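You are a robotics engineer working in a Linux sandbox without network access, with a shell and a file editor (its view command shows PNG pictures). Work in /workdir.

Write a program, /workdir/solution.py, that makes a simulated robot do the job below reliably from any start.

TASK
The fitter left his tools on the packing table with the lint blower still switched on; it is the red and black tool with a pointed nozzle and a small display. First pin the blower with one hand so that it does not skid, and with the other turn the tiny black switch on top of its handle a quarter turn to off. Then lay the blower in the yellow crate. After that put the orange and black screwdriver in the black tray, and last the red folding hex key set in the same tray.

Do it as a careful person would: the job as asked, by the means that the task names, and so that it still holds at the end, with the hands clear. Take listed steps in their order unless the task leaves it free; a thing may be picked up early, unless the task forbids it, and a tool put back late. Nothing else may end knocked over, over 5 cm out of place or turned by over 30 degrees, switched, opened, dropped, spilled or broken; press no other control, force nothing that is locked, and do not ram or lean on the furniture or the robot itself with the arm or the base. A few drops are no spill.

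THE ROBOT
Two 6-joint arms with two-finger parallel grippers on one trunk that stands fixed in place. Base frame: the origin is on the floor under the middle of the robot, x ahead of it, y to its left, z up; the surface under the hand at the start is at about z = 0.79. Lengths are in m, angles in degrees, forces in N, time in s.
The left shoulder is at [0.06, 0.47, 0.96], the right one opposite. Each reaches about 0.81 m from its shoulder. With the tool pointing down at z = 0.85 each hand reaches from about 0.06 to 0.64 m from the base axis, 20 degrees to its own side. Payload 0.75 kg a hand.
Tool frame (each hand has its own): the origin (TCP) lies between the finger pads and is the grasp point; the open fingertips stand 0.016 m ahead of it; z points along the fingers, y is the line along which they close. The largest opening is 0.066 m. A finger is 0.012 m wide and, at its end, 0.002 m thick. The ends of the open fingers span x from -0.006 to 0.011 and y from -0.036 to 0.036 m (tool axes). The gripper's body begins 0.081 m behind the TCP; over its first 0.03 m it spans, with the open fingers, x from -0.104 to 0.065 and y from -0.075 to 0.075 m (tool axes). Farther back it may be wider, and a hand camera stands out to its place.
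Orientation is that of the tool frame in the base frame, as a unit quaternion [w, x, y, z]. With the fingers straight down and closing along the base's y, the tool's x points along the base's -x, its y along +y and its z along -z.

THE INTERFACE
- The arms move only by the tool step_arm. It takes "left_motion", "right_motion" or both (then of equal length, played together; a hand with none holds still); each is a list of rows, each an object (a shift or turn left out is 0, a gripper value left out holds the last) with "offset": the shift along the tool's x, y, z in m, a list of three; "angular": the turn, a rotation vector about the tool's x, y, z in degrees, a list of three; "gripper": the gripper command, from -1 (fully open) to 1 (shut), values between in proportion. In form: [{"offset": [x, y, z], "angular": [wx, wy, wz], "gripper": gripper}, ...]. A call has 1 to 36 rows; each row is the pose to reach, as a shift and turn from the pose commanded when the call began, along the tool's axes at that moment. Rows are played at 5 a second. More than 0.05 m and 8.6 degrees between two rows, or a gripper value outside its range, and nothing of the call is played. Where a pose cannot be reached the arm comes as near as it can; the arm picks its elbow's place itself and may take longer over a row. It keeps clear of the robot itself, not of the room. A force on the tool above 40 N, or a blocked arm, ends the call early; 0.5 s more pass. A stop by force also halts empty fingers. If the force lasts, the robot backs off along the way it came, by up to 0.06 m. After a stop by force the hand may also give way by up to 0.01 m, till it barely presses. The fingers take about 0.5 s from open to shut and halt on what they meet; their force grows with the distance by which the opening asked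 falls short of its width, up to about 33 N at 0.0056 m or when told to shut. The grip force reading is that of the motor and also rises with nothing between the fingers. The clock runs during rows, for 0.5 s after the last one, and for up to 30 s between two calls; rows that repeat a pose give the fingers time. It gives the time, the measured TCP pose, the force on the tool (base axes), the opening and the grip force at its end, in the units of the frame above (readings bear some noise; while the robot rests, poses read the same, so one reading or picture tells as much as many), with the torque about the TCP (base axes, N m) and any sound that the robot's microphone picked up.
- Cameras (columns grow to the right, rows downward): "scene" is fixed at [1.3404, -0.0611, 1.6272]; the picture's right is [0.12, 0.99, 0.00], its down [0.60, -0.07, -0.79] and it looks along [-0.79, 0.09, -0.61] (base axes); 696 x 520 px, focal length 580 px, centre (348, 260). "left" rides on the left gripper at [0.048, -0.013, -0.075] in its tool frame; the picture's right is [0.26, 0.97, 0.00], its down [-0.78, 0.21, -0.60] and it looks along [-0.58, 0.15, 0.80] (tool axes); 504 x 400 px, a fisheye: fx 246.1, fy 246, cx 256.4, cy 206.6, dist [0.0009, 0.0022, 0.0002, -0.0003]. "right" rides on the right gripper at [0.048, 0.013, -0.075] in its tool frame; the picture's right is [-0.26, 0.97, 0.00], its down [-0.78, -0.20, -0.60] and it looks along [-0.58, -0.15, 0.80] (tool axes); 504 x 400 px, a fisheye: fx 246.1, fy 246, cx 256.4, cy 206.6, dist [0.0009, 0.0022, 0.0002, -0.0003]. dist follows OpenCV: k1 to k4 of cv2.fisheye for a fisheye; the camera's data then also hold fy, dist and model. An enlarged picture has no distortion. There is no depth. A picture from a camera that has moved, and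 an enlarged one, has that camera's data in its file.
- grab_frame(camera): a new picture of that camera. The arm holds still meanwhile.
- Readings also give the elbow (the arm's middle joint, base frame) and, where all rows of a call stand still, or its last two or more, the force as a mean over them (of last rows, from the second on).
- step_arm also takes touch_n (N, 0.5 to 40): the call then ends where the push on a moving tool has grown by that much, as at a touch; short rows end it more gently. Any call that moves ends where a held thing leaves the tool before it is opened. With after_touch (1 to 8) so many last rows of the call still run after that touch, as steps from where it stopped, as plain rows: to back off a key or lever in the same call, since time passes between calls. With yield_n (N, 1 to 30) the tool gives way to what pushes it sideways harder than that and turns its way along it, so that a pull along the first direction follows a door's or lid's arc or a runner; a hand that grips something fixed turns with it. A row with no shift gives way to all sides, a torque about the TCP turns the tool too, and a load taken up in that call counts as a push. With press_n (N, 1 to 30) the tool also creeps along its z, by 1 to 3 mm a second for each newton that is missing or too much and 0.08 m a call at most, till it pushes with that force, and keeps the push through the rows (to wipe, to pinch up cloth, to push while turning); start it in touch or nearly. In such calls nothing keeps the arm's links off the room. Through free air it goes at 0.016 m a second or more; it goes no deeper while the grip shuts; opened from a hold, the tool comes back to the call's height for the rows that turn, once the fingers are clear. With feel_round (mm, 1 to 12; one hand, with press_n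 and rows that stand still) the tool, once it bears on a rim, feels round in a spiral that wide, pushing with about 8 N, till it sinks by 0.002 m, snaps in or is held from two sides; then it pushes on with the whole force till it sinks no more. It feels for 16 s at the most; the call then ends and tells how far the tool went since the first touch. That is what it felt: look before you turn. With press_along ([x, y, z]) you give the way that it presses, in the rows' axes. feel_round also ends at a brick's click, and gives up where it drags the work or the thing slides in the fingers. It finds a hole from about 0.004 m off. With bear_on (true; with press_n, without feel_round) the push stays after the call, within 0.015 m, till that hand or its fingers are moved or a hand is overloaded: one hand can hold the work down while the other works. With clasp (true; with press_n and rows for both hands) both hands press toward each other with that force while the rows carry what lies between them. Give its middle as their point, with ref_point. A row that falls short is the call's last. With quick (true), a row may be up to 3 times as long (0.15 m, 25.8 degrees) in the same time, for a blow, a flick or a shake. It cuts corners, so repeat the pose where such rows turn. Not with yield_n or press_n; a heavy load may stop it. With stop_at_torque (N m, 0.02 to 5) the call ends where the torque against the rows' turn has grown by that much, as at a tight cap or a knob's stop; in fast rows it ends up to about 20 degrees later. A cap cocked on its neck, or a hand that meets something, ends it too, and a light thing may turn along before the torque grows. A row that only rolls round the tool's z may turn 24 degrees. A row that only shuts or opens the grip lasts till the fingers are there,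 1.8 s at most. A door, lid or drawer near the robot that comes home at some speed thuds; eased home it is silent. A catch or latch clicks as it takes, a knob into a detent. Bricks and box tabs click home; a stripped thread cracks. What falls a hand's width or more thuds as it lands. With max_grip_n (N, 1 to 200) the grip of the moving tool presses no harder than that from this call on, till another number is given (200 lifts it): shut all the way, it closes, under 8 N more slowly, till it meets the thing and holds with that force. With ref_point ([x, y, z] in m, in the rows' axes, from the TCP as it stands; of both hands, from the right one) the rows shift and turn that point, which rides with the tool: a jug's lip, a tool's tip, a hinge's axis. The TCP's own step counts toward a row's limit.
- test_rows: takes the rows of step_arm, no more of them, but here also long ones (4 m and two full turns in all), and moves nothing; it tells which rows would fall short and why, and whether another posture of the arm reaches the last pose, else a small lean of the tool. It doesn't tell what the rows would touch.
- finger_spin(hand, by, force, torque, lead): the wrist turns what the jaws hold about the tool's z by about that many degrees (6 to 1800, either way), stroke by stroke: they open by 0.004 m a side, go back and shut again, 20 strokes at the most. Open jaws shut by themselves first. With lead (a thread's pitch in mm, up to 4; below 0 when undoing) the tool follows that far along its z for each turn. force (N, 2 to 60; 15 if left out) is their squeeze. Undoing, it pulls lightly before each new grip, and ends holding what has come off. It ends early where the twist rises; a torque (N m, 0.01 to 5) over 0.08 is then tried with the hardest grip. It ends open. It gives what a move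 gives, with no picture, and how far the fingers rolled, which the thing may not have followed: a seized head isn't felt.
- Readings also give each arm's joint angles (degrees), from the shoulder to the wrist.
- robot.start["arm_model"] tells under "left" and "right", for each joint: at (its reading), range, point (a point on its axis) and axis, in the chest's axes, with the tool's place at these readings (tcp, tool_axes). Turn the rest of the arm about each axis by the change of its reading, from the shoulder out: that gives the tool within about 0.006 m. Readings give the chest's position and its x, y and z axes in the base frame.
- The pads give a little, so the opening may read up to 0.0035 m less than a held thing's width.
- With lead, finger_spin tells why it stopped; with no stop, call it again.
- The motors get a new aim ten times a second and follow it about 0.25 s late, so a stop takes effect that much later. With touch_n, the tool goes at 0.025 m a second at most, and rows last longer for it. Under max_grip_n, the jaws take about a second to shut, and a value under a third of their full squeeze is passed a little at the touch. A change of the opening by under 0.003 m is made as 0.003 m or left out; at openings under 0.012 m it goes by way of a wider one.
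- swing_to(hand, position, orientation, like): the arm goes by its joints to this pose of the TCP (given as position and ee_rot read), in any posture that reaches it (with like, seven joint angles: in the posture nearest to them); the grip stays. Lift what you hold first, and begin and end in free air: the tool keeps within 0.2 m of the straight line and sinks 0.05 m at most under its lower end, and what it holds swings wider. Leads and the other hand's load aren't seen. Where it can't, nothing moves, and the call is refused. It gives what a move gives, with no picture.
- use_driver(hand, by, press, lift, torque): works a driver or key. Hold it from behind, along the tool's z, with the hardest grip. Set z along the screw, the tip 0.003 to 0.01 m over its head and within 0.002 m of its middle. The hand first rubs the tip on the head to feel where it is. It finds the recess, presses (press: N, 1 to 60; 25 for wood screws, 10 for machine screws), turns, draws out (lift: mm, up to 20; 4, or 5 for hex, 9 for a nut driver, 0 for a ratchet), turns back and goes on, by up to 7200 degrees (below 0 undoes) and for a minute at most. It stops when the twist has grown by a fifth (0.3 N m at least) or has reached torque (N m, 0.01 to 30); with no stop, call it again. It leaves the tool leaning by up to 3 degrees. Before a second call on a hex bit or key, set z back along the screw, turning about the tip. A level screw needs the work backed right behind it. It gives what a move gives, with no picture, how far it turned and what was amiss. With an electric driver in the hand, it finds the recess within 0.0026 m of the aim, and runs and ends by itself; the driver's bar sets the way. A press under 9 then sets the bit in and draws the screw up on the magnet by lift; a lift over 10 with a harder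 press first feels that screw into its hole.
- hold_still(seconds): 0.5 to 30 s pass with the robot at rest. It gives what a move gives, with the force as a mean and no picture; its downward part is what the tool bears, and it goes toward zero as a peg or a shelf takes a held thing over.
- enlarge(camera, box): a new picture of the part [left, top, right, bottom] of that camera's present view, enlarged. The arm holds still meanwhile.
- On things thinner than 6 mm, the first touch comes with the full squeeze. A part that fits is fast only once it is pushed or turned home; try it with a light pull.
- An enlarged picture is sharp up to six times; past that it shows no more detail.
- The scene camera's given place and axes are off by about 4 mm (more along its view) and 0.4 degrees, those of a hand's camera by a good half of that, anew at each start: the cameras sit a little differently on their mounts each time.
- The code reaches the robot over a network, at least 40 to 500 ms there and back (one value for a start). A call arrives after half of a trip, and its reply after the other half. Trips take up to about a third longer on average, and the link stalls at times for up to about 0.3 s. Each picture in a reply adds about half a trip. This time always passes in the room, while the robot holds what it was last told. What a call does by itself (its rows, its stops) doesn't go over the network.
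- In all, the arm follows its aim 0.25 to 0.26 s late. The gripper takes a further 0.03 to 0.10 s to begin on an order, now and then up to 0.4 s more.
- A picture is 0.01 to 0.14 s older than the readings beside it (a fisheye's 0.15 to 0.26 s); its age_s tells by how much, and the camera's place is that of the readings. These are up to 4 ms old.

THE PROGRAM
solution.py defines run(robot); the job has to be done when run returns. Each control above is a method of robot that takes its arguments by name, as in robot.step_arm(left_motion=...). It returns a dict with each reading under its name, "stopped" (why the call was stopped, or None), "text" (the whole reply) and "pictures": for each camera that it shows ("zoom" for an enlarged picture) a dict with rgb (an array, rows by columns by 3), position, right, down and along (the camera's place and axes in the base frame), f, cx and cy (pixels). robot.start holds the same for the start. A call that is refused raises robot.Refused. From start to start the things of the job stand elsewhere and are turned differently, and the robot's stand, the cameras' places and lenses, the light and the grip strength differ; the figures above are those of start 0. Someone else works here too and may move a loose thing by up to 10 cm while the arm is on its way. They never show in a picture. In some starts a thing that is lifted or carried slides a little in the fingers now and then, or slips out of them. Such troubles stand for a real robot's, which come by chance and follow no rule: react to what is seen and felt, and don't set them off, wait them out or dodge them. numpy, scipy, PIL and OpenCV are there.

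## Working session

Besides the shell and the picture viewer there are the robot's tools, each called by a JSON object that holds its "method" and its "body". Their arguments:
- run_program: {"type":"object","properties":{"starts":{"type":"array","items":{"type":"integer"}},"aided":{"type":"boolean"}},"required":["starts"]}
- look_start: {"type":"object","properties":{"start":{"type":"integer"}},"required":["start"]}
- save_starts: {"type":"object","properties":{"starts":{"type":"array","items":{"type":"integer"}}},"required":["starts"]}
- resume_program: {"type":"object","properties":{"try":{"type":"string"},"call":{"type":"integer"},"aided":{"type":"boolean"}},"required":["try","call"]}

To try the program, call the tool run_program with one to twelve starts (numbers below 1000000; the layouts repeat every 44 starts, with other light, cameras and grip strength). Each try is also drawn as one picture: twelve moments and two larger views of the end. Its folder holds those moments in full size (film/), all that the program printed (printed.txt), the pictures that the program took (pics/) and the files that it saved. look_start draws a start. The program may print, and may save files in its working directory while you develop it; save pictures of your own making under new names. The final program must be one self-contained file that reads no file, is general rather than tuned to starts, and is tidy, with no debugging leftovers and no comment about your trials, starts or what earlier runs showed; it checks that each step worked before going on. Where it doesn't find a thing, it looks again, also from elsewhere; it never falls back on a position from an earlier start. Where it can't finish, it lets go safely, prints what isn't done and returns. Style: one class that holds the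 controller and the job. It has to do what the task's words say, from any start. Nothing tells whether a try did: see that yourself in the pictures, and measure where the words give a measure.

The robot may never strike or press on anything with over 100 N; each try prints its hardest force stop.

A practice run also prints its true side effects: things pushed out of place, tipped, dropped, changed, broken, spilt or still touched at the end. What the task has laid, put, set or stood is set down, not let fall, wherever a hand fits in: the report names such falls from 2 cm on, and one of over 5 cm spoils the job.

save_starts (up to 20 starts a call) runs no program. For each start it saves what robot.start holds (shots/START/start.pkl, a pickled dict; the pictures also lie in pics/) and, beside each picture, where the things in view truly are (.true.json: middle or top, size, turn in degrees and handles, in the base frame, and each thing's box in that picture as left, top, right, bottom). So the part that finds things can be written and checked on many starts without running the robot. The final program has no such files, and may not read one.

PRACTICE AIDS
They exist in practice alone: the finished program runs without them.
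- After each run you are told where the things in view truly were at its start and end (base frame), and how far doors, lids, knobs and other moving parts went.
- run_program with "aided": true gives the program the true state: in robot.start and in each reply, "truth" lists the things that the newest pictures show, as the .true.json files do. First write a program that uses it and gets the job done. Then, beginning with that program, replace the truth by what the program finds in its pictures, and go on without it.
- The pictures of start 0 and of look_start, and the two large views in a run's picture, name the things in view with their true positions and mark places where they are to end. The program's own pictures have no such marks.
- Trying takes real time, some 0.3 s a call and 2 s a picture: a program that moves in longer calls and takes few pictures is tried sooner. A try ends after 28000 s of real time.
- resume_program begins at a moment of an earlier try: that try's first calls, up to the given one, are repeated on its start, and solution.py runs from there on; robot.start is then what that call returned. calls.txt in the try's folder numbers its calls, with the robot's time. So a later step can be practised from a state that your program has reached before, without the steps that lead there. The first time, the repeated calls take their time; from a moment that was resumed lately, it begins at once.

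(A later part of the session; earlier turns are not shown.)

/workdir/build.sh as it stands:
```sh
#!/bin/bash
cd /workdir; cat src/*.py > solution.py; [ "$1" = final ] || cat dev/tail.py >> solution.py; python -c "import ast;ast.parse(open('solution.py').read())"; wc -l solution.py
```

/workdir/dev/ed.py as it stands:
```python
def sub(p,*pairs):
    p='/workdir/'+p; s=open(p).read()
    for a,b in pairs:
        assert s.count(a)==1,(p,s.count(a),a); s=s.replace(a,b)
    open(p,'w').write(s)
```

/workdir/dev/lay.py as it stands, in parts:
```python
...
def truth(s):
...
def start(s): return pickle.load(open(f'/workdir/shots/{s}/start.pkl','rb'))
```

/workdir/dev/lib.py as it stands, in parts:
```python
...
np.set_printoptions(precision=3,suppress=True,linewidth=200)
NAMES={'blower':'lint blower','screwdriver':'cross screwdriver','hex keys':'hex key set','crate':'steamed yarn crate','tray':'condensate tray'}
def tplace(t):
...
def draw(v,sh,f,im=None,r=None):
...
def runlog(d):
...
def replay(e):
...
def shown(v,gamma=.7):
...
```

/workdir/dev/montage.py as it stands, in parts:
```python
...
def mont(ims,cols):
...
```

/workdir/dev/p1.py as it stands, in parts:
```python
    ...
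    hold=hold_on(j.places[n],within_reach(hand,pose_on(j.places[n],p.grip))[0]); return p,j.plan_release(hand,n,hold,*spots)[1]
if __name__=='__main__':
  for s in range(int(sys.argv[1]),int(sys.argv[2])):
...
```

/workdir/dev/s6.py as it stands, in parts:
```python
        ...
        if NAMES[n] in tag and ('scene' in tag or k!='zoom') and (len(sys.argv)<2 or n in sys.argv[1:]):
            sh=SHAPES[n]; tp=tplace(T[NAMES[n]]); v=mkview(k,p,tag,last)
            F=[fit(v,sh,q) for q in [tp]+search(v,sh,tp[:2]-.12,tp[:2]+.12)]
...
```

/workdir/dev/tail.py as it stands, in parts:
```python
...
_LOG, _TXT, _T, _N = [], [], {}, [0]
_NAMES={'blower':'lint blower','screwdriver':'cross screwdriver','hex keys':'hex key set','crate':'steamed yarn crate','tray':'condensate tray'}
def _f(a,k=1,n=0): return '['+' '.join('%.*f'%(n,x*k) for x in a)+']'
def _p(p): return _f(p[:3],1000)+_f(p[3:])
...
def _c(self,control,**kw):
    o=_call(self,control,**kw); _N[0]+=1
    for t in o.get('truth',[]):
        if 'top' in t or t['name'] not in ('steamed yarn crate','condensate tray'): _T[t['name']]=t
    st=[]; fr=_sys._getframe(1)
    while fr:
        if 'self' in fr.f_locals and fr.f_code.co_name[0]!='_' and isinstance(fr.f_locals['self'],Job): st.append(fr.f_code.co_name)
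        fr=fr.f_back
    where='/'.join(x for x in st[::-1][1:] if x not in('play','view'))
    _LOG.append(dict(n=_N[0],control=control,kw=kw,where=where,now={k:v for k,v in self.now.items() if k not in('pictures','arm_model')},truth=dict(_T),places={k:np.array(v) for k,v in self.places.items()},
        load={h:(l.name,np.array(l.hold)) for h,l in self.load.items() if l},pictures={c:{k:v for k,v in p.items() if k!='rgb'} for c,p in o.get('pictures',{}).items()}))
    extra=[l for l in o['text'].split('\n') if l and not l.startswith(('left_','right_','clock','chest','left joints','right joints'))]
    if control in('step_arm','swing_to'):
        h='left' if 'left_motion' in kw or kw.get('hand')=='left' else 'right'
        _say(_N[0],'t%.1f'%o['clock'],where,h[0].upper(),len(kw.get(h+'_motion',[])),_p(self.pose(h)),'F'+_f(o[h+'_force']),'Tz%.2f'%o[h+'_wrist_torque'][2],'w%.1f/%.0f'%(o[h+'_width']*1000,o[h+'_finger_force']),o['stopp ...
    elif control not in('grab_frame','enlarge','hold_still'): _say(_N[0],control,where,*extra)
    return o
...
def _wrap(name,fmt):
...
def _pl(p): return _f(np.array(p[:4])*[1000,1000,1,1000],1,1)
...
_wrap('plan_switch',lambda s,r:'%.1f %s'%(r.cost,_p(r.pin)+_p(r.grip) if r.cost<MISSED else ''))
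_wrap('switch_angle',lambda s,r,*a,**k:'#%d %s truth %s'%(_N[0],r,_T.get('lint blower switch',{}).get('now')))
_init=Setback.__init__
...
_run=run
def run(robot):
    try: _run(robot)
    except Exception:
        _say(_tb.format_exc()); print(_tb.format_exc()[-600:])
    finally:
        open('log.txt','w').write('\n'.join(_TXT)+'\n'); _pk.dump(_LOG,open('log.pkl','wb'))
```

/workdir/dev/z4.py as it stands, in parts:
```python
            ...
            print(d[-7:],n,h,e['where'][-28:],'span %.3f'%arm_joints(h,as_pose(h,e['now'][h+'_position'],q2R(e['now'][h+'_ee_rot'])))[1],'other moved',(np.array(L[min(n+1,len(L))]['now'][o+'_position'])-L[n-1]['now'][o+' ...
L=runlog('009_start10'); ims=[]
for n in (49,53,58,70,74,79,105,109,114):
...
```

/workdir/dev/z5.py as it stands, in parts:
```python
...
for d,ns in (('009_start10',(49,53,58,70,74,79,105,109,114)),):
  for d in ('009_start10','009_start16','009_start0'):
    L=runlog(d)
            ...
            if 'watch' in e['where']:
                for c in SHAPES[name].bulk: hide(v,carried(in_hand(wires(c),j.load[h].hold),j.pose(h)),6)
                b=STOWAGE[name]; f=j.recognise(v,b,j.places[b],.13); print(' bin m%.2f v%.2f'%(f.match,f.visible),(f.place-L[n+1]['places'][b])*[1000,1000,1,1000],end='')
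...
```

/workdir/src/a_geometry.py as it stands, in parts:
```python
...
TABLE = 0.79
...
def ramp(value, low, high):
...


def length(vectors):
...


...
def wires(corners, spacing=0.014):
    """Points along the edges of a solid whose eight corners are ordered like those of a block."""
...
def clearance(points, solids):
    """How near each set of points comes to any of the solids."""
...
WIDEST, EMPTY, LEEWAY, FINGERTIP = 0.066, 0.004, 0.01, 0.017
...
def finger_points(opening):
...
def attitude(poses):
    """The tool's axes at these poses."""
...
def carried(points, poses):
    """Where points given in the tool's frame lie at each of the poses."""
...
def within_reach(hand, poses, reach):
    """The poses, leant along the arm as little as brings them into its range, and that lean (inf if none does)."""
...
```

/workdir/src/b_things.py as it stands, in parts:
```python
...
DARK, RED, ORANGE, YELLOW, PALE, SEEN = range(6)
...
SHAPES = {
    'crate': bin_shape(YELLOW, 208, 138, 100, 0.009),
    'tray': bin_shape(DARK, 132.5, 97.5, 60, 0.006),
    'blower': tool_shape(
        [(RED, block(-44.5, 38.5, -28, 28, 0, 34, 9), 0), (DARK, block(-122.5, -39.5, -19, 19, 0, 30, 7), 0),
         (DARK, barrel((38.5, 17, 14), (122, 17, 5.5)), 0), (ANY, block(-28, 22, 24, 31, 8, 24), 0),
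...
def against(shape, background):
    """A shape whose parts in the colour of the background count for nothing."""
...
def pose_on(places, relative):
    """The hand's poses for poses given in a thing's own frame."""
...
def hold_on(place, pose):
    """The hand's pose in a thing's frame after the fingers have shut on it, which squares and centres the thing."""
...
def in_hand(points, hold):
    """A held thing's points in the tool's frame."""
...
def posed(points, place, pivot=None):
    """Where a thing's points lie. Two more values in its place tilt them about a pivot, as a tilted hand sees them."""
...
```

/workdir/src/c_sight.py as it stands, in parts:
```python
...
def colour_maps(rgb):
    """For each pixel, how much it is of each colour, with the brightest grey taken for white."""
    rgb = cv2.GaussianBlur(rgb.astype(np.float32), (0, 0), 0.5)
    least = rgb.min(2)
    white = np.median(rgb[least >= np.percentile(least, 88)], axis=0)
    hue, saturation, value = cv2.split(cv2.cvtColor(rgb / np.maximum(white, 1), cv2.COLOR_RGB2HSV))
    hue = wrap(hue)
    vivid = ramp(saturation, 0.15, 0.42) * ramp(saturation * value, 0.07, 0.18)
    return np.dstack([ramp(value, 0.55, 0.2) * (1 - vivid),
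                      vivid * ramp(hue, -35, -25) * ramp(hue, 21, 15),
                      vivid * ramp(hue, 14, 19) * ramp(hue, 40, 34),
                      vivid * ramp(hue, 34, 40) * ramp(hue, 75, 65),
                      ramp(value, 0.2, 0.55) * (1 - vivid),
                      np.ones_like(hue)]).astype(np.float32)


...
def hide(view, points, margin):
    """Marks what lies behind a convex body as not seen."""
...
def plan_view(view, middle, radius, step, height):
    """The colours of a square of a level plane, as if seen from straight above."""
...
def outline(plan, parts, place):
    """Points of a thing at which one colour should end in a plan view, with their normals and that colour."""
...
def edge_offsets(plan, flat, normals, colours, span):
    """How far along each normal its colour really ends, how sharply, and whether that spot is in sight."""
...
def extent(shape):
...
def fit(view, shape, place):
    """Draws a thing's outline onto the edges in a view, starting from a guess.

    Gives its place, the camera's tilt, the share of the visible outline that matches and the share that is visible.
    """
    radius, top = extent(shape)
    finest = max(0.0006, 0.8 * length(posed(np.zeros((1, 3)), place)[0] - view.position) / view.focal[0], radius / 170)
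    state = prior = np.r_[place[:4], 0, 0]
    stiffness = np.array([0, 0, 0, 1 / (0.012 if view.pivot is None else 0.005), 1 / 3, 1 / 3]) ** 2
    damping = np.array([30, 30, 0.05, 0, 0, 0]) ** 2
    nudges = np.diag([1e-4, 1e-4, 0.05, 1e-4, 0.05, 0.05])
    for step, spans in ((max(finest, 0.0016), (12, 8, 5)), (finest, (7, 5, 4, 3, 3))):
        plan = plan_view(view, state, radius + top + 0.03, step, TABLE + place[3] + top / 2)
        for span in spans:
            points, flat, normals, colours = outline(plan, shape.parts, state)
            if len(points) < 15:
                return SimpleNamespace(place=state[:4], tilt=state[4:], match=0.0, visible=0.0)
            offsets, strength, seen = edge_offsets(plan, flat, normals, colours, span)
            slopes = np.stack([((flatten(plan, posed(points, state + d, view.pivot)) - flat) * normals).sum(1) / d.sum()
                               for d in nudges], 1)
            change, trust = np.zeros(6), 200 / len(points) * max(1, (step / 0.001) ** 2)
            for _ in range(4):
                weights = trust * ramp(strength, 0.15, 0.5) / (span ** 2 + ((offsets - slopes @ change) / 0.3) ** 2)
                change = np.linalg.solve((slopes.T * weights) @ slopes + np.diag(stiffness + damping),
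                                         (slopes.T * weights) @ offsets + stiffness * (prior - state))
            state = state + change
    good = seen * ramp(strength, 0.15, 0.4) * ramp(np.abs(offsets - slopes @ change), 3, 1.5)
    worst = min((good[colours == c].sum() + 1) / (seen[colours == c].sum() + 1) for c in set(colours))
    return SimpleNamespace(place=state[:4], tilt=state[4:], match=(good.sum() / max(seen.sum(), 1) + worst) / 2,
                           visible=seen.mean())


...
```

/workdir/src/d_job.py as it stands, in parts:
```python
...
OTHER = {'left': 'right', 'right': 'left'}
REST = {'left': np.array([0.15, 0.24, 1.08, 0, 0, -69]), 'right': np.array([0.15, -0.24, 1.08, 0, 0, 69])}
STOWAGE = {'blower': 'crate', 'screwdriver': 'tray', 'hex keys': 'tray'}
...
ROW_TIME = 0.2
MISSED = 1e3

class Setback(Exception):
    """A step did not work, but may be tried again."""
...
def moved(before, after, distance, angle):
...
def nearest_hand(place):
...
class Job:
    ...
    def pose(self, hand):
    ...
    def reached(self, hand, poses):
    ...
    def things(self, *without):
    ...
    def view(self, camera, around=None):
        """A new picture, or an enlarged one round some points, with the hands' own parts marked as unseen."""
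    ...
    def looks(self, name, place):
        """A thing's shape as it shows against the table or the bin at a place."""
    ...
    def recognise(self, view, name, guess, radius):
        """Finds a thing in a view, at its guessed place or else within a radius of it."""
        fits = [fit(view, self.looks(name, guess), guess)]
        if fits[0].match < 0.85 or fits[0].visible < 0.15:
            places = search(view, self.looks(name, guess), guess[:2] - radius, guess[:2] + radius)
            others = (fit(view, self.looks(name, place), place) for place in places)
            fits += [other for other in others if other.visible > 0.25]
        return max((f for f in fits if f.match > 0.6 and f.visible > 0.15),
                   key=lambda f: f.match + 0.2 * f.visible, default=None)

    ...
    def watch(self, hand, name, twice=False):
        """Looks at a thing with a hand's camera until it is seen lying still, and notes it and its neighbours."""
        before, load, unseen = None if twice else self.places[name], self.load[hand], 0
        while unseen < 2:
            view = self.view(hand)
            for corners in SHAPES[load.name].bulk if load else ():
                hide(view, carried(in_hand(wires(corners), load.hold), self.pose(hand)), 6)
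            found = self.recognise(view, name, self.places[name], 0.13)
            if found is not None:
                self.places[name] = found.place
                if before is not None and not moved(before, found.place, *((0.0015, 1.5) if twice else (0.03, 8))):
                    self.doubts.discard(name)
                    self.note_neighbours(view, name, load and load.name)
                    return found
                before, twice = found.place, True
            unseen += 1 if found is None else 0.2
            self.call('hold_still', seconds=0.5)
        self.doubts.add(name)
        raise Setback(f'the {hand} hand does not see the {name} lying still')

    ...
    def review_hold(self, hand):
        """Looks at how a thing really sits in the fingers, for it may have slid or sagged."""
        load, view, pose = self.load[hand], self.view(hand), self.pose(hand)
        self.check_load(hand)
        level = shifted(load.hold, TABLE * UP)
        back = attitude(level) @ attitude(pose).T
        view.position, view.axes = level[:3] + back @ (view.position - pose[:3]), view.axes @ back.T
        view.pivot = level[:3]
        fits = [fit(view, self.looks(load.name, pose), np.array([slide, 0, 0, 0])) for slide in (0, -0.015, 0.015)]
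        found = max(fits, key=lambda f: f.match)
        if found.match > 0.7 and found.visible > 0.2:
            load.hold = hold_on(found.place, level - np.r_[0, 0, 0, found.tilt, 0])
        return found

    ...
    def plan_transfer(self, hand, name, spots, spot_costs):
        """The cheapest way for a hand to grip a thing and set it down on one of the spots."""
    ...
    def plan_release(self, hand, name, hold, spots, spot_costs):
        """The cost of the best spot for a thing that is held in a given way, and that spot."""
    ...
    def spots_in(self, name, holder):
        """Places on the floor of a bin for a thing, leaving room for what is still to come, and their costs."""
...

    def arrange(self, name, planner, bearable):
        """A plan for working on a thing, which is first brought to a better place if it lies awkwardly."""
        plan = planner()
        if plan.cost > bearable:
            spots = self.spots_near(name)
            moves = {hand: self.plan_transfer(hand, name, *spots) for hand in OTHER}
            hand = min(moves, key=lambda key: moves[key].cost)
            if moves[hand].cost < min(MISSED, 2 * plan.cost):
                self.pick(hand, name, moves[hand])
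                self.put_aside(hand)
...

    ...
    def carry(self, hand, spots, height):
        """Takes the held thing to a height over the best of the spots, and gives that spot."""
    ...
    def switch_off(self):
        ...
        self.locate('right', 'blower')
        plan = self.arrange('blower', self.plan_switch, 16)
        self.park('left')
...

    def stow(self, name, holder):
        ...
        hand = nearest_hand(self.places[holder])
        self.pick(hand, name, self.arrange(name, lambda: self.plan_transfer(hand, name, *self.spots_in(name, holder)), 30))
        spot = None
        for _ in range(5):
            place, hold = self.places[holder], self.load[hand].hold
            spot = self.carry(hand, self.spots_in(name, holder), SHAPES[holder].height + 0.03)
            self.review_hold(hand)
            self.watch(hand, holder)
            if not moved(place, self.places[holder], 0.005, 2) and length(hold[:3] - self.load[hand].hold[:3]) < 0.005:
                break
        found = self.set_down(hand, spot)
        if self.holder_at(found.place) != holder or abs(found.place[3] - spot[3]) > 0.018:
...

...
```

```bash
cd /workdir/dev; python - <<'E'
from ed import *
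sub('src/c_sight.py',("np.median(rgb[least >= np.percentile(least, 88)], axis=0)","np.median(rgb[least >= (np.percentile(least, [88, 99]) * [1, 0.8]).max()], axis=0)"))
E
python z5.py
```

```text
rt10 49 blowe m0.94 v0.74 dhold [-2.174 -1.366 -5.866] true tilt 8
rt10 53 blowe m0.94 v0.76 dhold [-2.793 -1.068 -6.057] true tilt 7 bin m0.94 v0.28 [-0.358  1.477  0.051  0.079]
rt10 58 blowe placed m0.66 v1.00 [ 2.878 -2.955 -1.089 -2.497]
rt10 70 screw m0.97 v0.77 dhold [-0.671 -0.133  1.243] true tilt 1
rt10 74 screw m0.65 v1.00 dhold [0. 0. 0.] true tilt 3 bin m0.98 v0.37 [ 0.489  0.312 -0.087  0.052]
rt10 79 screw placed m0.84 v1.00 [-0.634  6.218 -2.743  4.928]
rt10 105 hex k m0.94 v0.76 dhold [-5.047  6.165  1.023] true tilt 0
rt10 109 hex k m0.92 v0.75 dhold [-4.383  5.034  0.23 ] true tilt 4 bin m0.98 v0.24 [ 5.691 -0.77   0.069  0.821]
rt10 114 hex k placed m0.92 v0.95 [ 5.544  5.366 -0.391  4.457]
rt16 50 blowe m0.93 v0.40 dhold [ 0.791 -2.339  1.143] true tilt 2
rt16 66 blowe m0.95 v0.40 dhold [ 0.826 -1.879  0.533] true tilt 3 bin m0.95 v0.21 [ 0.989  0.235  0.046 -0.216]
rt16 71 blowe placed m0.92 v0.71 [ 0.765 -0.771 -1.707 -3.559]
rt16 83 screw m0.93 v0.73 dhold [-0.345 -0.443 -0.383] true tilt 0
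rt16 87 screw m0.67 v1.00 dhold [0. 0. 0.] true tilt 2 bin m0.97 v0.44 [-0.135 -0.022  0.05  -0.025]
rt16 92 screw placed m0.99 v1.00 [ 0.181  0.95  -3.367  7.071]
rt16 102 hex k m0.93 v0.79 dhold [-0.878  6.953  1.169] true tilt 0
rt16 106 hex k m0.89 v0.79 dhold [-0.385  4.503  0.963] true tilt 0 bin m1.00 v0.48 [ 0.223  0.073 -0.017  0.089]
rt16 111 hex k placed m0.92 v1.00 [-2.796  1.931  0.962  8.012]
art0 61 blowe m0.89 v0.81 dhold [-1.028 -0.88  -2.04 ] true tilt 3
art0 65 blowe m0.94 v0.80 dhold [-1.946  0.493 -6.51 ] true tilt 9 bin m0.97 v0.29 [-1.437 -1.323  0.156 -0.53 ]
art0 70 blowe placed m0.67 v1.00 [ 1.864 10.2    0.655 -2.247]
art0 82 screw m0.95 v0.57 dhold [-0.605 -3.088 -1.623] true tilt 3
art0 86 screw m0.91 v0.53 dhold [-0.231 -3.613 -0.824] true tilt 1 bin m1.00 v0.24 [  5.364 -18.203  -0.044  -0.   ]
art0 91 screw placed m0.94 v0.67 [ 0.918  3.353 -0.158  5.762]
art0 121 hex k m0.94 v0.73 dhold [-6.451  5.812 -1.285] true tilt 1
art0 125 hex k m0.88 v0.71 dhold [-5.818  7.384 -2.398] true tilt 3 bin m0.99 v0.30 [ 1.012  0.103 -0.045 -0.12 ]
```

```bash
cd /workdir/dev; cat > z6.py <<'E'
from lib import *; from montage import *
ims=[]
def cm(v):
    m=v.maps; return np.clip(m[...,[RED]]*[0,0,255]+m[...,[ORANGE]]*[255,0,255]+m[...,[YELLOW]]*[0,255,255]+m[...,[PALE]]*200+(1-m[...,[SEEN]])*[90,0,0],0,255).astype(np.uint8)
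for d,n,name in (('009_start10',58,'blower'),('009_start10',74,'screwdriver'),('009_start0',86,'tray')):
    L=runlog(d); e=L[n]; j,v=replay(e)
    if name=='screwdriver':
        j.view=lambda h:v; f=j.review_hold('right'); sh=j.looks(name,j.pose('right'))
    else:
        if e['load']:
            for c in SHAPES['screwdriver'].bulk: hide(v,carried(in_hand(wires(c),j.load['right'].hold),j.pose('right')),6)
        f=j.recognise(v,name,j.places[name],.13); sh=j.looks(name,f.place); print(j.places[name],f.place,L[n+1]['places'][name],tplace(e['truth'][NAMES[name]]))
    ims+=[draw(v,sh,f,shown(v)),cm(v)]
cv2.imwrite('m.png',cv2.resize(mont(ims[::2]+ims[1::2],3),None,fx=.83,fy=.83))
E
python z6.py
```

```text
[  0.455   0.586 293.147   0.002] [  0.458   0.583 292.058  -0.001] [  0.455   0.586 293.147   0.002] [  0.456   0.58  -69.      0.   ]
[  0.579  -0.33  106.887  -0.003] [  0.575  -0.331 106.528  -0.004] [  0.57   -0.313 106.572  -0.004] [  0.573  -0.315 -72.      0.   ]
```

View /workdir/dev/m.png

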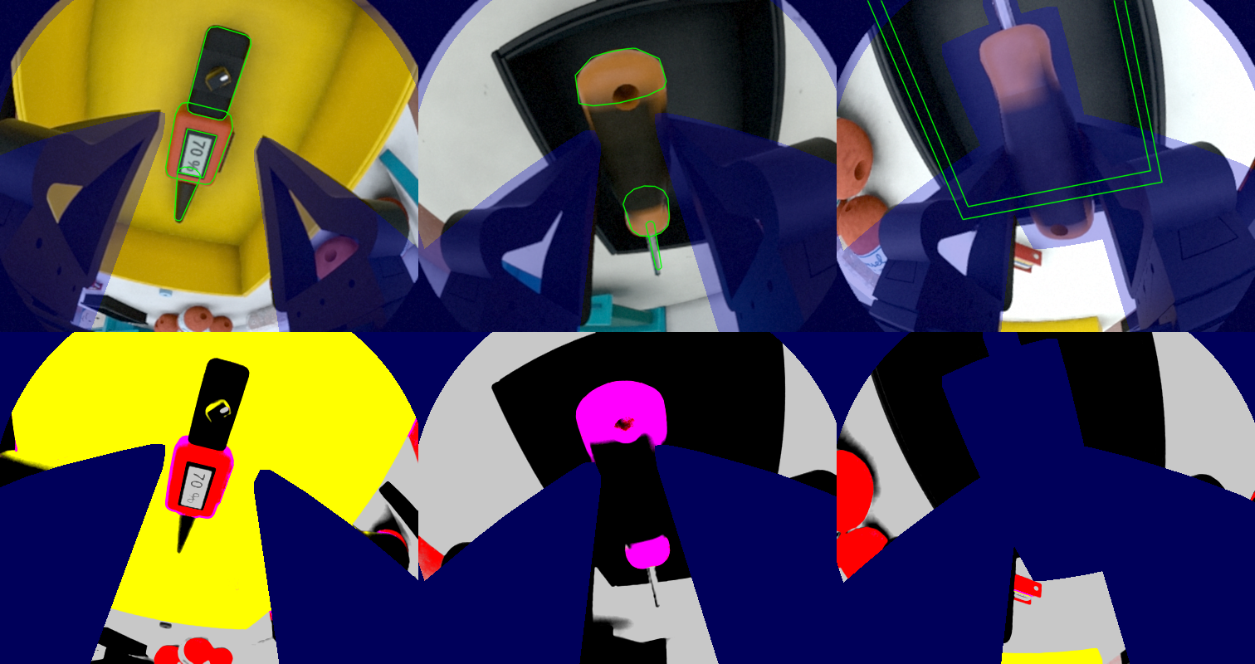

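```bash
cd /workdir/dev; python - <<'E'
from ed import *
sub('src/c_sight.py',("ramp(hue, 21, 15)","ramp(hue, 29, 21)"),
("""    stiffness = np.array([0, 0, 0, 1 / (0.012 if view.pivot is None else 0.005), 1 / 3, 1 / 3]) ** 2
    damping = np.array([30, 30, 0.05, 0, 0, 0]) ** 2
""","""    stiffness = 1 / np.array([0.015, 0.015, 15, 0.012 if view.pivot is None else 0.005, 3, 3]) ** 2
"""),("np.diag(stiffness + damping)","np.diag(stiffness)"))
sub('src/d_job.py',("""            for corners in SHAPES[load.name].bulk if load else ():
                hide(view, carried(in_hand(wires(corners), load.hold), self.pose(hand)), 6)
""","""            for _, points, _ in SHAPES[load.name].parts if load else ():
                hide(view, carried(in_hand(points, load.hold), self.pose(hand)), 8)
"""),
("""        fits = [fit(view, self.looks(load.name, pose), np.array([slide, 0, 0, 0])) for slide in (0, -0.015, 0.015)]
        found = max(fits, key=lambda f: f.match)
""","""        shape = against(self.looks(load.name, pose), PALE)
        found = max((fit(view, shape, np.array([slide, 0, 0, 0])) for slide in (0, -0.015, 0.015)), key=lambda f: f.match)
"""),
("""        return max((f for f in fits if f.match > 0.6 and f.visible > 0.15),
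                   key=lambda f: f.match + 0.2 * f.visible, default=None)""","""        return max((f for f in fits if f.match > 0.6 and f.visible > 0.15),
                   key=lambda f: f.match + 0.2 * f.visible + 0.03 * (f is fits[0]), default=None)"""),
("""        spot = None
        for _ in range(5):
            place, hold = self.places[holder], self.load[hand].hold
            spot = self.carry(hand, self.spots_in(name, holder), SHAPES[holder].height + 0.03)
            self.review_hold(hand)
            self.watch(hand, holder)
            if not moved(place, self.places[holder], 0.005, 2) and length(hold[:3] - self.load[hand].hold[:3]) < 0.005:
                break
""","""        expected, height = self.places[holder], SHAPES[holder].height + 0.03
        spot = self.carry(hand, self.spots_in(name, holder), height)
        for _ in range(3):
            self.review_hold(hand)
            if moved(expected, self.watch(hand, holder).place, 0.04, 12):
                self.doubts.add(holder)
                raise Setback(f'the {holder} is somewhere else now')
            before, spot = spot, self.carry(hand, self.spots_in(name, holder), height)
            if not moved(before, spot, 0.04, 20):
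                break
"""))
sub('dev/z5.py',("for c in SHAPES[name].bulk: hide(v,carried(in_hand(wires(c),j.load[h].hold),j.pose(h)),6)","for _,c,_ in SHAPES[name].parts: hide(v,carried(in_hand(c,j.load[h].hold),j.pose(h)),8)"))
E
python z5.py | grep -v hex | cut -c1-130; sed -i 's/sh=SHAPES\[n\]/sh=against(SHAPES[n],PALE)/' s6.py; python s6.py; cat s1.py
```

```text
rt10 49 blowe m0.94 v0.74 dhold [-2.152 -1.378 -5.859] true tilt 8
rt10 53 blowe m0.90 v0.76 dhold [-2.764 -0.873 -5.677] true tilt 7 bin m0.94 v0.29 [-0.182  1.092  0.087  0.06 ]
rt10 58 blowe placed m0.75 v1.00 [ 1.427 -3.2   -0.966 -1.662]
rt10 70 screw m0.97 v0.77 dhold [-0.697 -0.142  1.226] true tilt 1
rt10 74 screw m0.93 v1.00 dhold [-0.079 -2.902 -0.014] true tilt 3 bin m0.98 v0.42 [-0.141 -0.128  0.013 -0.027]
rt10 79 screw placed m0.84 v1.00 [-0.726  5.543 -2.829  4.96 ]
rt16 50 blowe m0.96 v0.39 dhold [ 0.676 -2.491  1.233] true tilt 2
rt16 66 blowe m0.97 v0.40 dhold [ 0.649 -2.237  0.78 ] true tilt 3 bin m0.95 v0.21 [ 1.06   0.216  0.068 -0.213]
rt16 71 blowe placed m0.98 v0.71 [ 1.628 -3.141 -1.803 -1.806]
rt16 83 screw m0.94 v0.72 dhold [-0.309 -0.443 -0.383] true tilt 0
rt16 87 screw m0.97 v1.00 dhold [ 0.072 -2.103 -0.584] true tilt 2 bin m0.97 v0.44 [-0.172 -0.023  0.05  -0.019]
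rt16 92 screw placed m0.99 v1.00 [ 0.183  0.943 -3.373  7.125]
art0 61 blowe m0.90 v0.81 dhold [-0.969 -0.949 -2.057] true tilt 3
art0 65 blowe m0.90 v0.81 dhold [-1.784  0.545 -6.238] true tilt 9 bin m0.93 v0.32 [-1.217 -1.188  0.165 -0.529]
art0 70 blowe placed m0.75 v1.00 [ 1.287 11.1    0.479 -1.659]
art0 82 screw m0.95 v0.57 dhold [-0.577 -3.098 -1.633] true tilt 3
art0 86 screw m0.92 v0.97 dhold [-0.701 -3.888 -0.962] true tilt 1 bin m1.00 v0.24 [  5.932 -18.007  -0.01    0.186]
art0 91 screw placed m0.94 v0.67 [ 0.689  2.942 -0.284  5.722]
('blower', True) 12 searched [0.82  0.822 0.859] direct [0.822 0.824 0.856] bad [0.386 0.461 0.469] gap 0.36
('screwdriver', True) 12 searched [0.706 0.707 0.838] direct [0.689 0.705 0.834] bad [0.423 0.569 0.623] gap 0.22
('hex keys', True) 12 searched [0.631 0.639 0.928] direct [0.053 0.632 0.927] bad [0.358 0.544 0.619] gap 0.14
('tray', True) 12 searched [0.895 0.899 0.97 ] direct [0.895 0.9   0.969] bad [0.438 0.475 0.494] gap 0.45
('crate', True) 12 searched [0.848 0.883 0.991] direct [0.847 0.887 0.991] bad [0.534 0.642 0.646] gap 0.29
('blower', False) 68 searched [0.    0.911 0.958] direct [0.522 0.92  0.962] bad [0.525 0.604 0.981] gap -0.98
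('screwdriver', False) 24 searched [0.861 0.937 0.993] direct [0.87  0.931 0.991] bad [0.56  0.604 0.646] gap 0.27
('hex keys', False) 18 searched [0.697 0.912 0.955] direct [0.716 0.913 0.955] bad [0.233 0.416 0.496] gap 0.41
from lib import *; from lay import *; import time
res={n:[] for n in SHAPES}
for s in range(int(sys.argv[1]),int(sys.argv[2])):
    d=start(s); T=truth(s); v=make_view(d['pictures']['scene'])
    for n,sh in SHAPES.items():
        t0=time.time(); tp=tplace(T[NAMES[n]])
        c=search(v,sh,(0.2,-0.8),(0.76,0.75)); t1=time.time()
        F=[fit(v,sh,p) for p in c]
        ok=[np.hypot(*(f.place-tp)[:2])<.035 and abs(wrap(f.place[2]-tp[2],sh.period))<8 for f in F]
        good=max([f.match for f,o in zip(F,ok) if o],default=0); bad=max([f.match for f,o in zip(F,ok) if not o],default=0)
        res[n].append((good,bad,ok.index(True) if any(ok) else -1,t1-t0,time.time()-t1))
        if good<bad+.15 or good<.5: print(s,n," ".join("%.2f%s"%(f.match,"*"*int(o)) for f,o in zip(F,ok)))
for n,r in res.items():
    r=np.array(r); print(n,'good',np.percentile(r[:,0],[0,10,50]),'bad',np.percentile(r[:,1],[50,90,100]),'rank>0',(r[:,2]!=0).sum(),r[:,3:].mean(0))
```

```bash
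cd /workdir/dev; cat > z7.py <<'E'
from lib import *; from montage import *
import sys
def cm(m): return np.clip(m[...,[RED]]*[0,0,255]+m[...,[ORANGE]]*[255,0,0]+m[...,[YELLOW]]*[0,200,200]+m[...,[PALE]]*200+(1-m[...,[SEEN]])*[90,0,0],0,255).astype(np.uint8)
def diag(v,sh,f,k=2):
    r,top=extent(sh); st=np.r_[f.place,f.tilt]; finest=max(0.0006,0.8*length(posed(np.zeros((1,3)),f.place)[0]-v.position)/v.focal[0],r/170)
    plan=plan_view(v,st,r+.02,finest,TABLE+st[3]+top/2); P,flat,N,C=outline(plan,sh.parts,st); o,s,seen=edge_offsets(plan,flat,N,C,3)
    im=cv2.resize(cm(plan.maps),None,fx=k,fy=k); good=seen*ramp(s,.15,.4)*ramp(abs(o),3,1.5)
    for p,g,e in zip(flat,good,seen): cv2.circle(im,tuple(((p+.5)*k).astype(int).tolist()),2,(0,255,0) if g>.5 else (255,255,255) if e else (255,100,0),-1)
    print({int(c):round(good[C==c].sum()/max(1,seen[C==c].sum()),2) for c in set(C)})
    return cv2.resize(im,(500,500))
if __name__=='__main__':
  ims=[]
  for a in sys.argv[1:]:
    d,n,name=a.split(':'); e=runlog(d)[int(n)]; j,v=replay(e); name=[k for k in SHAPES if k.startswith(name)][0]
    f=fit(v,j.looks(name,j.places[name]),j.places[name]); print(f.match,f.visible); ims+=[diag(v,j.looks(name,f.place),f)]
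  cv2.imwrite('m.png',mont(ims,min(3,len(ims))))
E
python z7.py 009_start10:58:bl 009_start0:70:bl
```

```text
0.7533120090109029 1.0
{0: np.float64(0.75), 1: np.float64(0.76)}
0.7494388609200144 1.0
{0: np.float64(0.84), 1: np.float64(0.69)}
```

View /workdir/dev/m.png

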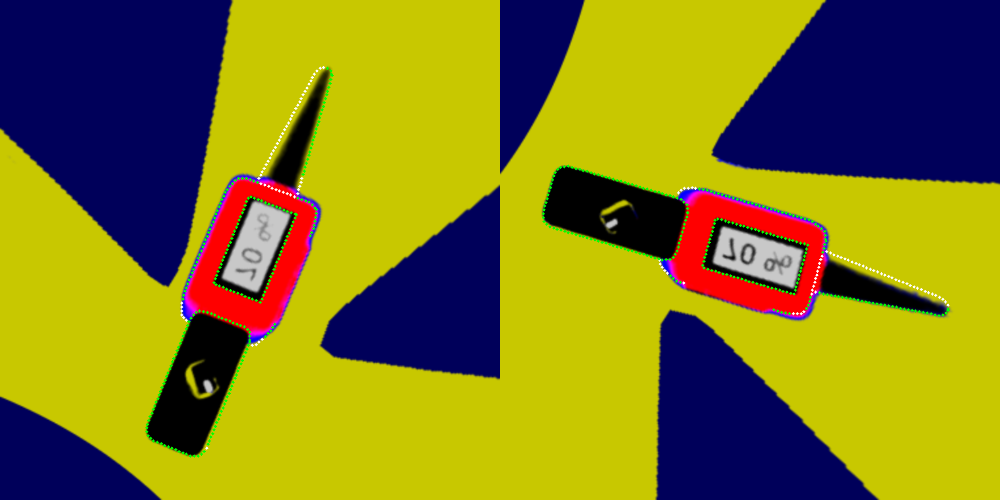

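```bash
cd /workdir/dev; python - <<'E'
from ed import *
sub('src/d_job.py',("""            fits += [other for other in others if other.visible > 0.25]
        return max((f for f in fits if f.match > 0.6 and f.visible > 0.15),""","""            fits += [other for other in others if other.match > 0.64 and other.visible > 0.25]
        return max((f for f in fits if f.match > 0.55 and f.visible > 0.15),"""))
E
cat > p1.py <<'E'
from lib import *; from lay import *; import time
class R: pass
class Sim(Job):
    def pick(s,hand,name,plan):
        P=s.reached(hand,pose_on(s.places[name],plan.grip)); s.load[hand]=SimpleNamespace(name=name,hold=hold_on(s.places[name],P))
        s.o+=' %s%.0f(p%.0f l%.0f w%d)'%(hand[0],plan.cost,length(plan.grip[3:5]),within_reach(hand,pose_on(s.places[name],plan.grip),s.reach)[1],1000*plan.opening)
    def carry(s,hand,spots,h):
        l=s.load[hand]; c,spot=s.plan_release(hand,l.name,l.hold,*spots); P=s.reached(hand,pose_on(spot,l.hold))
        s.o+='g%.0f'%(1000*clearance(carried(finger_points(SHAPES[l.name].width+LEEWAY),P)[None],s.things(l.name))[0]); return spot
    def set_down(s,hand,spot): s.places[s.load[hand].name]=spot; s.load[hand]=None
def mk(s):
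    r=R(); r.start=dict(start(s))
    for h in OTHER:
        r.start[h+'_position']=REST[h][:3]; x,y,z,w=Rotation.from_matrix(attitude(REST[h])).as_quat(); r.start[h+'_ee_rot']=[w,x,y,z]
    j=Sim(r); T=truth(s); j.places={n:tplace(T[NAMES[n]]) for n in SHAPES}; j.o=''; return j
def jolt(j,n,rng):
    for _ in range(99):
        a=rng.uniform(0,7); p=j.places[n]+[.09*np.cos(a),.09*np.sin(a),0,0]
        if clearance(posed(SHAPES[n].points,p)[None],j.things(n))[0]>.02 and .24<p[0]<.68: j.places[n]=p; return
def twice(j,*a):
    try: return j.arrange(*a)
    except Setback: j.o+=' FULL'; return j.arrange(*a)
if __name__=='__main__':
  seed=int(sys.argv[3]) if len(sys.argv)>3 else 0; rng=np.random.default_rng(seed)
  for s in range(int(sys.argv[1]),int(sys.argv[2])):
    j=mk(s); t=time.time()
    try:
        if seed: jolt(j,'blower',rng)
        p=twice(j,'blower',j.plan_switch,16); j.o+=' sw%.0f'%p.cost
        for n,b in STOWAGE.items():
            if seed and n!='blower': jolt(j,n,rng)
            h=nearest_hand(j.places[b]); j.o+=' |'
            j.pick(h,n,twice(j,n,lambda:j.plan_transfer(h,n,*j.spots_in(n,b)),30)); j.set_down(h,j.carry(h,j.spots_in(n,b),0)); j.stowed.add(n)
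    except Setback as e: j.o+=' FAIL %s'%{k:j.places[k][:3].round(2).tolist() for k in STOWAGE}
    print('%2d'%s,j.o,'%.0fs'%(time.time()-t),flush=True)
E
export OMP_NUM_THREADS=1 OPENBLAS_NUM_THREADS=1; python p1.py 0 22 > o1.txt & python p1.py 22 44 > o2.txt; wait; cat o1.txt o2.txt
```

```text
 0  sw5 | l0(p0 l0 w62)g50 | r7(p8 l0 w56)g19 | r27(p38 l10 w60)g5 3s
 1  sw7 | l1(p8 l0 w62)g50 | r14(p8 l0 w56)g14 | r11(p30 l1 w60)g13 3s
 2  sw8 | l1(p15 l0 w62)g56 | r7(p8 l0 w56)g20 | r6(p15 l5 w60)g15 4s
 3  l3(p22 l0 w62)g84 sw3 | l0(p0 l0 w62)g50 | r8(p0 l0 w56)g18 | r6(p15 l0 w60)g19 6s
 4  sw3 | l1(p15 l0 w62)g56 | r7(p0 l0 w56)g18 | r3(p15 l0 w60)g14 3s
 5  sw2 | l1(p8 l0 w62)g46 | r10(p8 l0 w56)g14 | r20(p22 l11 w60)g3 3s
 6  r3(p8 l0 w62)g128 sw2 | l0(p0 l0 w62)g50 | r7(p0 l0 w56)g18 | r5(p8 l0 w60)g13 4s
 7  sw4 | l0(p8 l0 w62)g53 | r7(p8 l0 w56)g20 | r4(p8 l0 w60)g17 5s
 8  r3(p8 l0 w62)g131 sw2 | l0(p0 l0 w62)g50 | r7(p8 l0 w56)g19 | r3(p15 l0 w60)g18 4s
 9  sw3 | l1(p15 l0 w62)g56 | r8(p0 l0 w56)g16 | r14(p30 l3 w60)g11 3s
10  l1(p0 l0 w62)g1000 sw5 | l0(p0 l0 w62)g50 | r8(p8 l0 w56)g20 | r6(p15 l0 w60)g19 5s
11  r6(p15 l0 w62)g111 sw3 | l0(p8 l0 w62)g53 | r7(p8 l0 w56)g19 | r10(p30 l2 w60)g13 4s
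12  r5(p22 l0 w62)g83 sw3 | l0(p0 l0 w62)g50 | r7(p8 l0 w56)g20 | r8(p15 l0 w60)g11 3s
13  r6(p22 l0 w62)g61 sw4 | l1(p8 l0 w62)g53 | r7(p8 l0 w56)g19 | r2(p8 l0 w60)g17 5s
14  sw1 | l0(p0 l0 w62)g50 | r7(p8 l0 w56)g19 | r8(p15 l2 w60)g18 4s
15  r2(p8 l0 w62)g98 sw2 | l0(p0 l0 w62)g50 | r8(p8 l0 w56)g19 | r8(p22 l0 w60)g18 5s
16  sw2 | l0(p8 l0 w62)g50 | r7(p8 l0 w56)g20 | r11(p30 l4 w60)g11 3s
17  r3(p8 l0 w62)g49 sw3 | l0(p0 l0 w62)g50 | r7(p8 l0 w56)g19 | r1(p8 l0 w60)g17 5s
18  sw3 | l0(p8 l0 w62)g39 | r9(p0 l0 w56)g18 | r5(p0 l0 w60)g10 4s
19  l1(p0 l0 w62)g93 sw1 | l0(p0 l0 w62)g50 | r7(p0 l0 w56)g18 | l6(p22 l0 w60)g45 r7(p15 l0 w60)g19 7s
20  r7(p15 l0 w62)g43 sw4 | l3(p8 l0 w62)g53 | r9(p0 l0 w56)g18 | r11(p22 l2 w60)g16 5s
21  sw3 | l1(p15 l0 w62)g56 | r7(p8 l0 w56)g20 | r6(p15 l0 w60)g19 3s
22  r3(p22 l0 w62)g1000 sw5 | l0(p0 l0 w62)g50 | r7(p8 l0 w56)g19 | r7(p22 l0 w60)g8 5s
23  r3(p22 l0 w62)g1000 sw4 | l0(p0 l0 w62)g50 | r9(p0 l0 w56)g18 | r17(p38 l10 w60)g1000 r7(p15 l0 w60)g11 8s
24  sw8 | l2(p22 l0 w62)g50 | r7(p8 l0 w56)g20 | r9(p15 l5 w60)g20 3s
25  sw1 | l0(p0 l0 w62)g50 | r7(p0 l0 w56)g18 | r7(p22 l0 w60)g16 3s
26  sw2 | l0(p0 l0 w62)g50 | r7(p8 l0 w56)g19 | r17(p30 l6 w60)g4 3s
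27  r5(p0 l0 w62)g64 sw4 | l0(p8 l0 w62)g50 | r9(p8 l0 w56)g14 | r1(p8 l0 w60)g17 5s
28  sw2 | l0(p0 l0 w62)g50 | r9(p8 l0 w56)g14 | r19(p30 l6 w60)g2 3s
29  sw2 | l1(p15 l0 w62)g56 | r7(p8 l0 w56)g19 | r3(p8 l0 w60)g17 3s
30  r2(p8 l0 w62)g119 sw2 | l0(p0 l0 w62)g42 | r10(p0 l0 w56)g18 | r7(p22 l0 w60)g16 6s
31  sw1 | l0(p8 l0 w62)g50 | r7(p8 l0 w56)g20 | r4(p15 l0 w60)g18 3s
32  sw1 | l0(p0 l0 w62)g50 | r7(p8 l0 w56)g19 | r17(p30 l6 w60)g6 3s
33  sw14 | l1(p22 l0 w62)g47 | r8(p0 l0 w56)g18 | r7(p15 l0 w60)g18 4s
34  sw2 | l1(p8 l0 w62)g50 | r7(p8 l0 w56)g20 | r7(p15 l0 w60)g19 4s
35  sw3 | l2(p8 l1 w62)g53 | r7(p0 l0 w56)g18 | r7(p15 l0 w60)g22 4s
36  sw4 | l1(p15 l0 w62)g56 | r8(p8 l0 w56)g19 | r5(p15 l0 w60)g19 3s
37  sw4 | l0(p8 l0 w62)g53 | r7(p0 l0 w56)g18 | r12(p15 l9 w60)g17 4s
38  sw9 | l1(p15 l0 w62)g56 | r7(p8 l0 w56)g20 | r9(p30 l0 w60)g14 3s
39  r3(p15 l0 w62)g1000 sw5 | l0(p0 l0 w62)g50 | r8(p8 l0 w56)g19 | r25(p38 l14 w60)g97 r5(p8 l0 w60)g16 8s
40  r2(p8 l0 w62)g73 sw2 | l0(p0 l0 w62)g50 | r7(p8 l0 w56)g20 | r5(p0 l0 w60)g10 4s
41  r4(p8 l0 w62)g43 sw3 | l0(p0 l0 w62)g50 | r7(p0 l0 w56)g18 | r3(p15 l0 w60)g14 5s
42  sw1 | l0(p0 l0 w62)g50 | r8(p8 l0 w56)g19 | l14(p38 l9 w60)g48 r4(p0 l0 w60)g15 5s
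43  r2(p8 l0 w62)g1000 sw2 | l0(p0 l0 w62)g50 | r7(p0 l0 w56)g18 | r4(p15 l0 w60)g18 5s
```

```bash
cd /workdir/dev; python - <<'E'
from ed import *
sub('src/d_job.py',("""        self.pick(hand, name, self.arrange(name, lambda: self.plan_transfer(hand, name, *self.spots_in(name, holder)), 30))
""","""        plan = self.arrange(name, lambda: self.plan_transfer(hand, name, *self.spots_in(name, holder)))
        self.pick(hand, name, plan)
"""),("def arrange(self, name, planner, bearable):","def arrange(self, name, planner):"),("plan.cost > bearable","plan.cost > AWKWARD"),("self.plan_switch, 16)","self.plan_switch)"),("MISSED = 1e3","AWKWARD, MISSED = 16, 1e3"))
sub('dev/p1.py',("j.plan_switch,16)","j.plan_switch)"),("*j.spots_in(n,b)),30))","*j.spots_in(n,b))))"))
sub('dev/tail.py',("_wrap('switch_angle',lambda s,r,*a,**k:'#%d %s truth %s'%(_N[0],r,_T.get('lint blower switch',{}).get('now')))",
"""_wrap('read_switch',lambda s,r,*a,**k:'#%d %s truth %s'%(_N[0],r and 'c%.2f a%d %s'%(r.contrast,r.angle,_f(r.offset,1000,1)),_T.get('lint blower switch',{}).get('now')))
_wrap('check_pin',lambda s,r,*a,**k:_f(r,1000,1))
_wrap('review_hold',lambda s,r,h:'#%d m%.2f v%.2f %s tilt%s hold%s truetilt %s'%(_N[0],r.match,r.visible,_pl(r.place),_f(r.tilt,1,1),_p(s.load[h].hold),_T.get(_NAMES[s.load[h].name],{}).get('tilt')))
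_wrap('plan_release',lambda s,r,*a,**k:None) if 0 else 0
_wrap('ease',lambda s,r,h:'%.3f'%s.reach)"""),
("extra=[l for l in o['text'].split('\\n') if l and not l.startswith(('left_','right_',","extra=[l for l in o['text'].split('\\n') if l and not l.startswith(('stopped','left_','right_',"),
("o['stopped'] or '',*extra)","'STOP '+o['stopped'].split('): ')[-1][:45] if o['stopped'] else '',*extra)"),
("    try: _run(robot)","    try: _run(robot); print('t%.0f'%_LOG[-1]['now']['clock'])"))
E
cd ..; ./build.sh
```

```text
1253 solution.py
```

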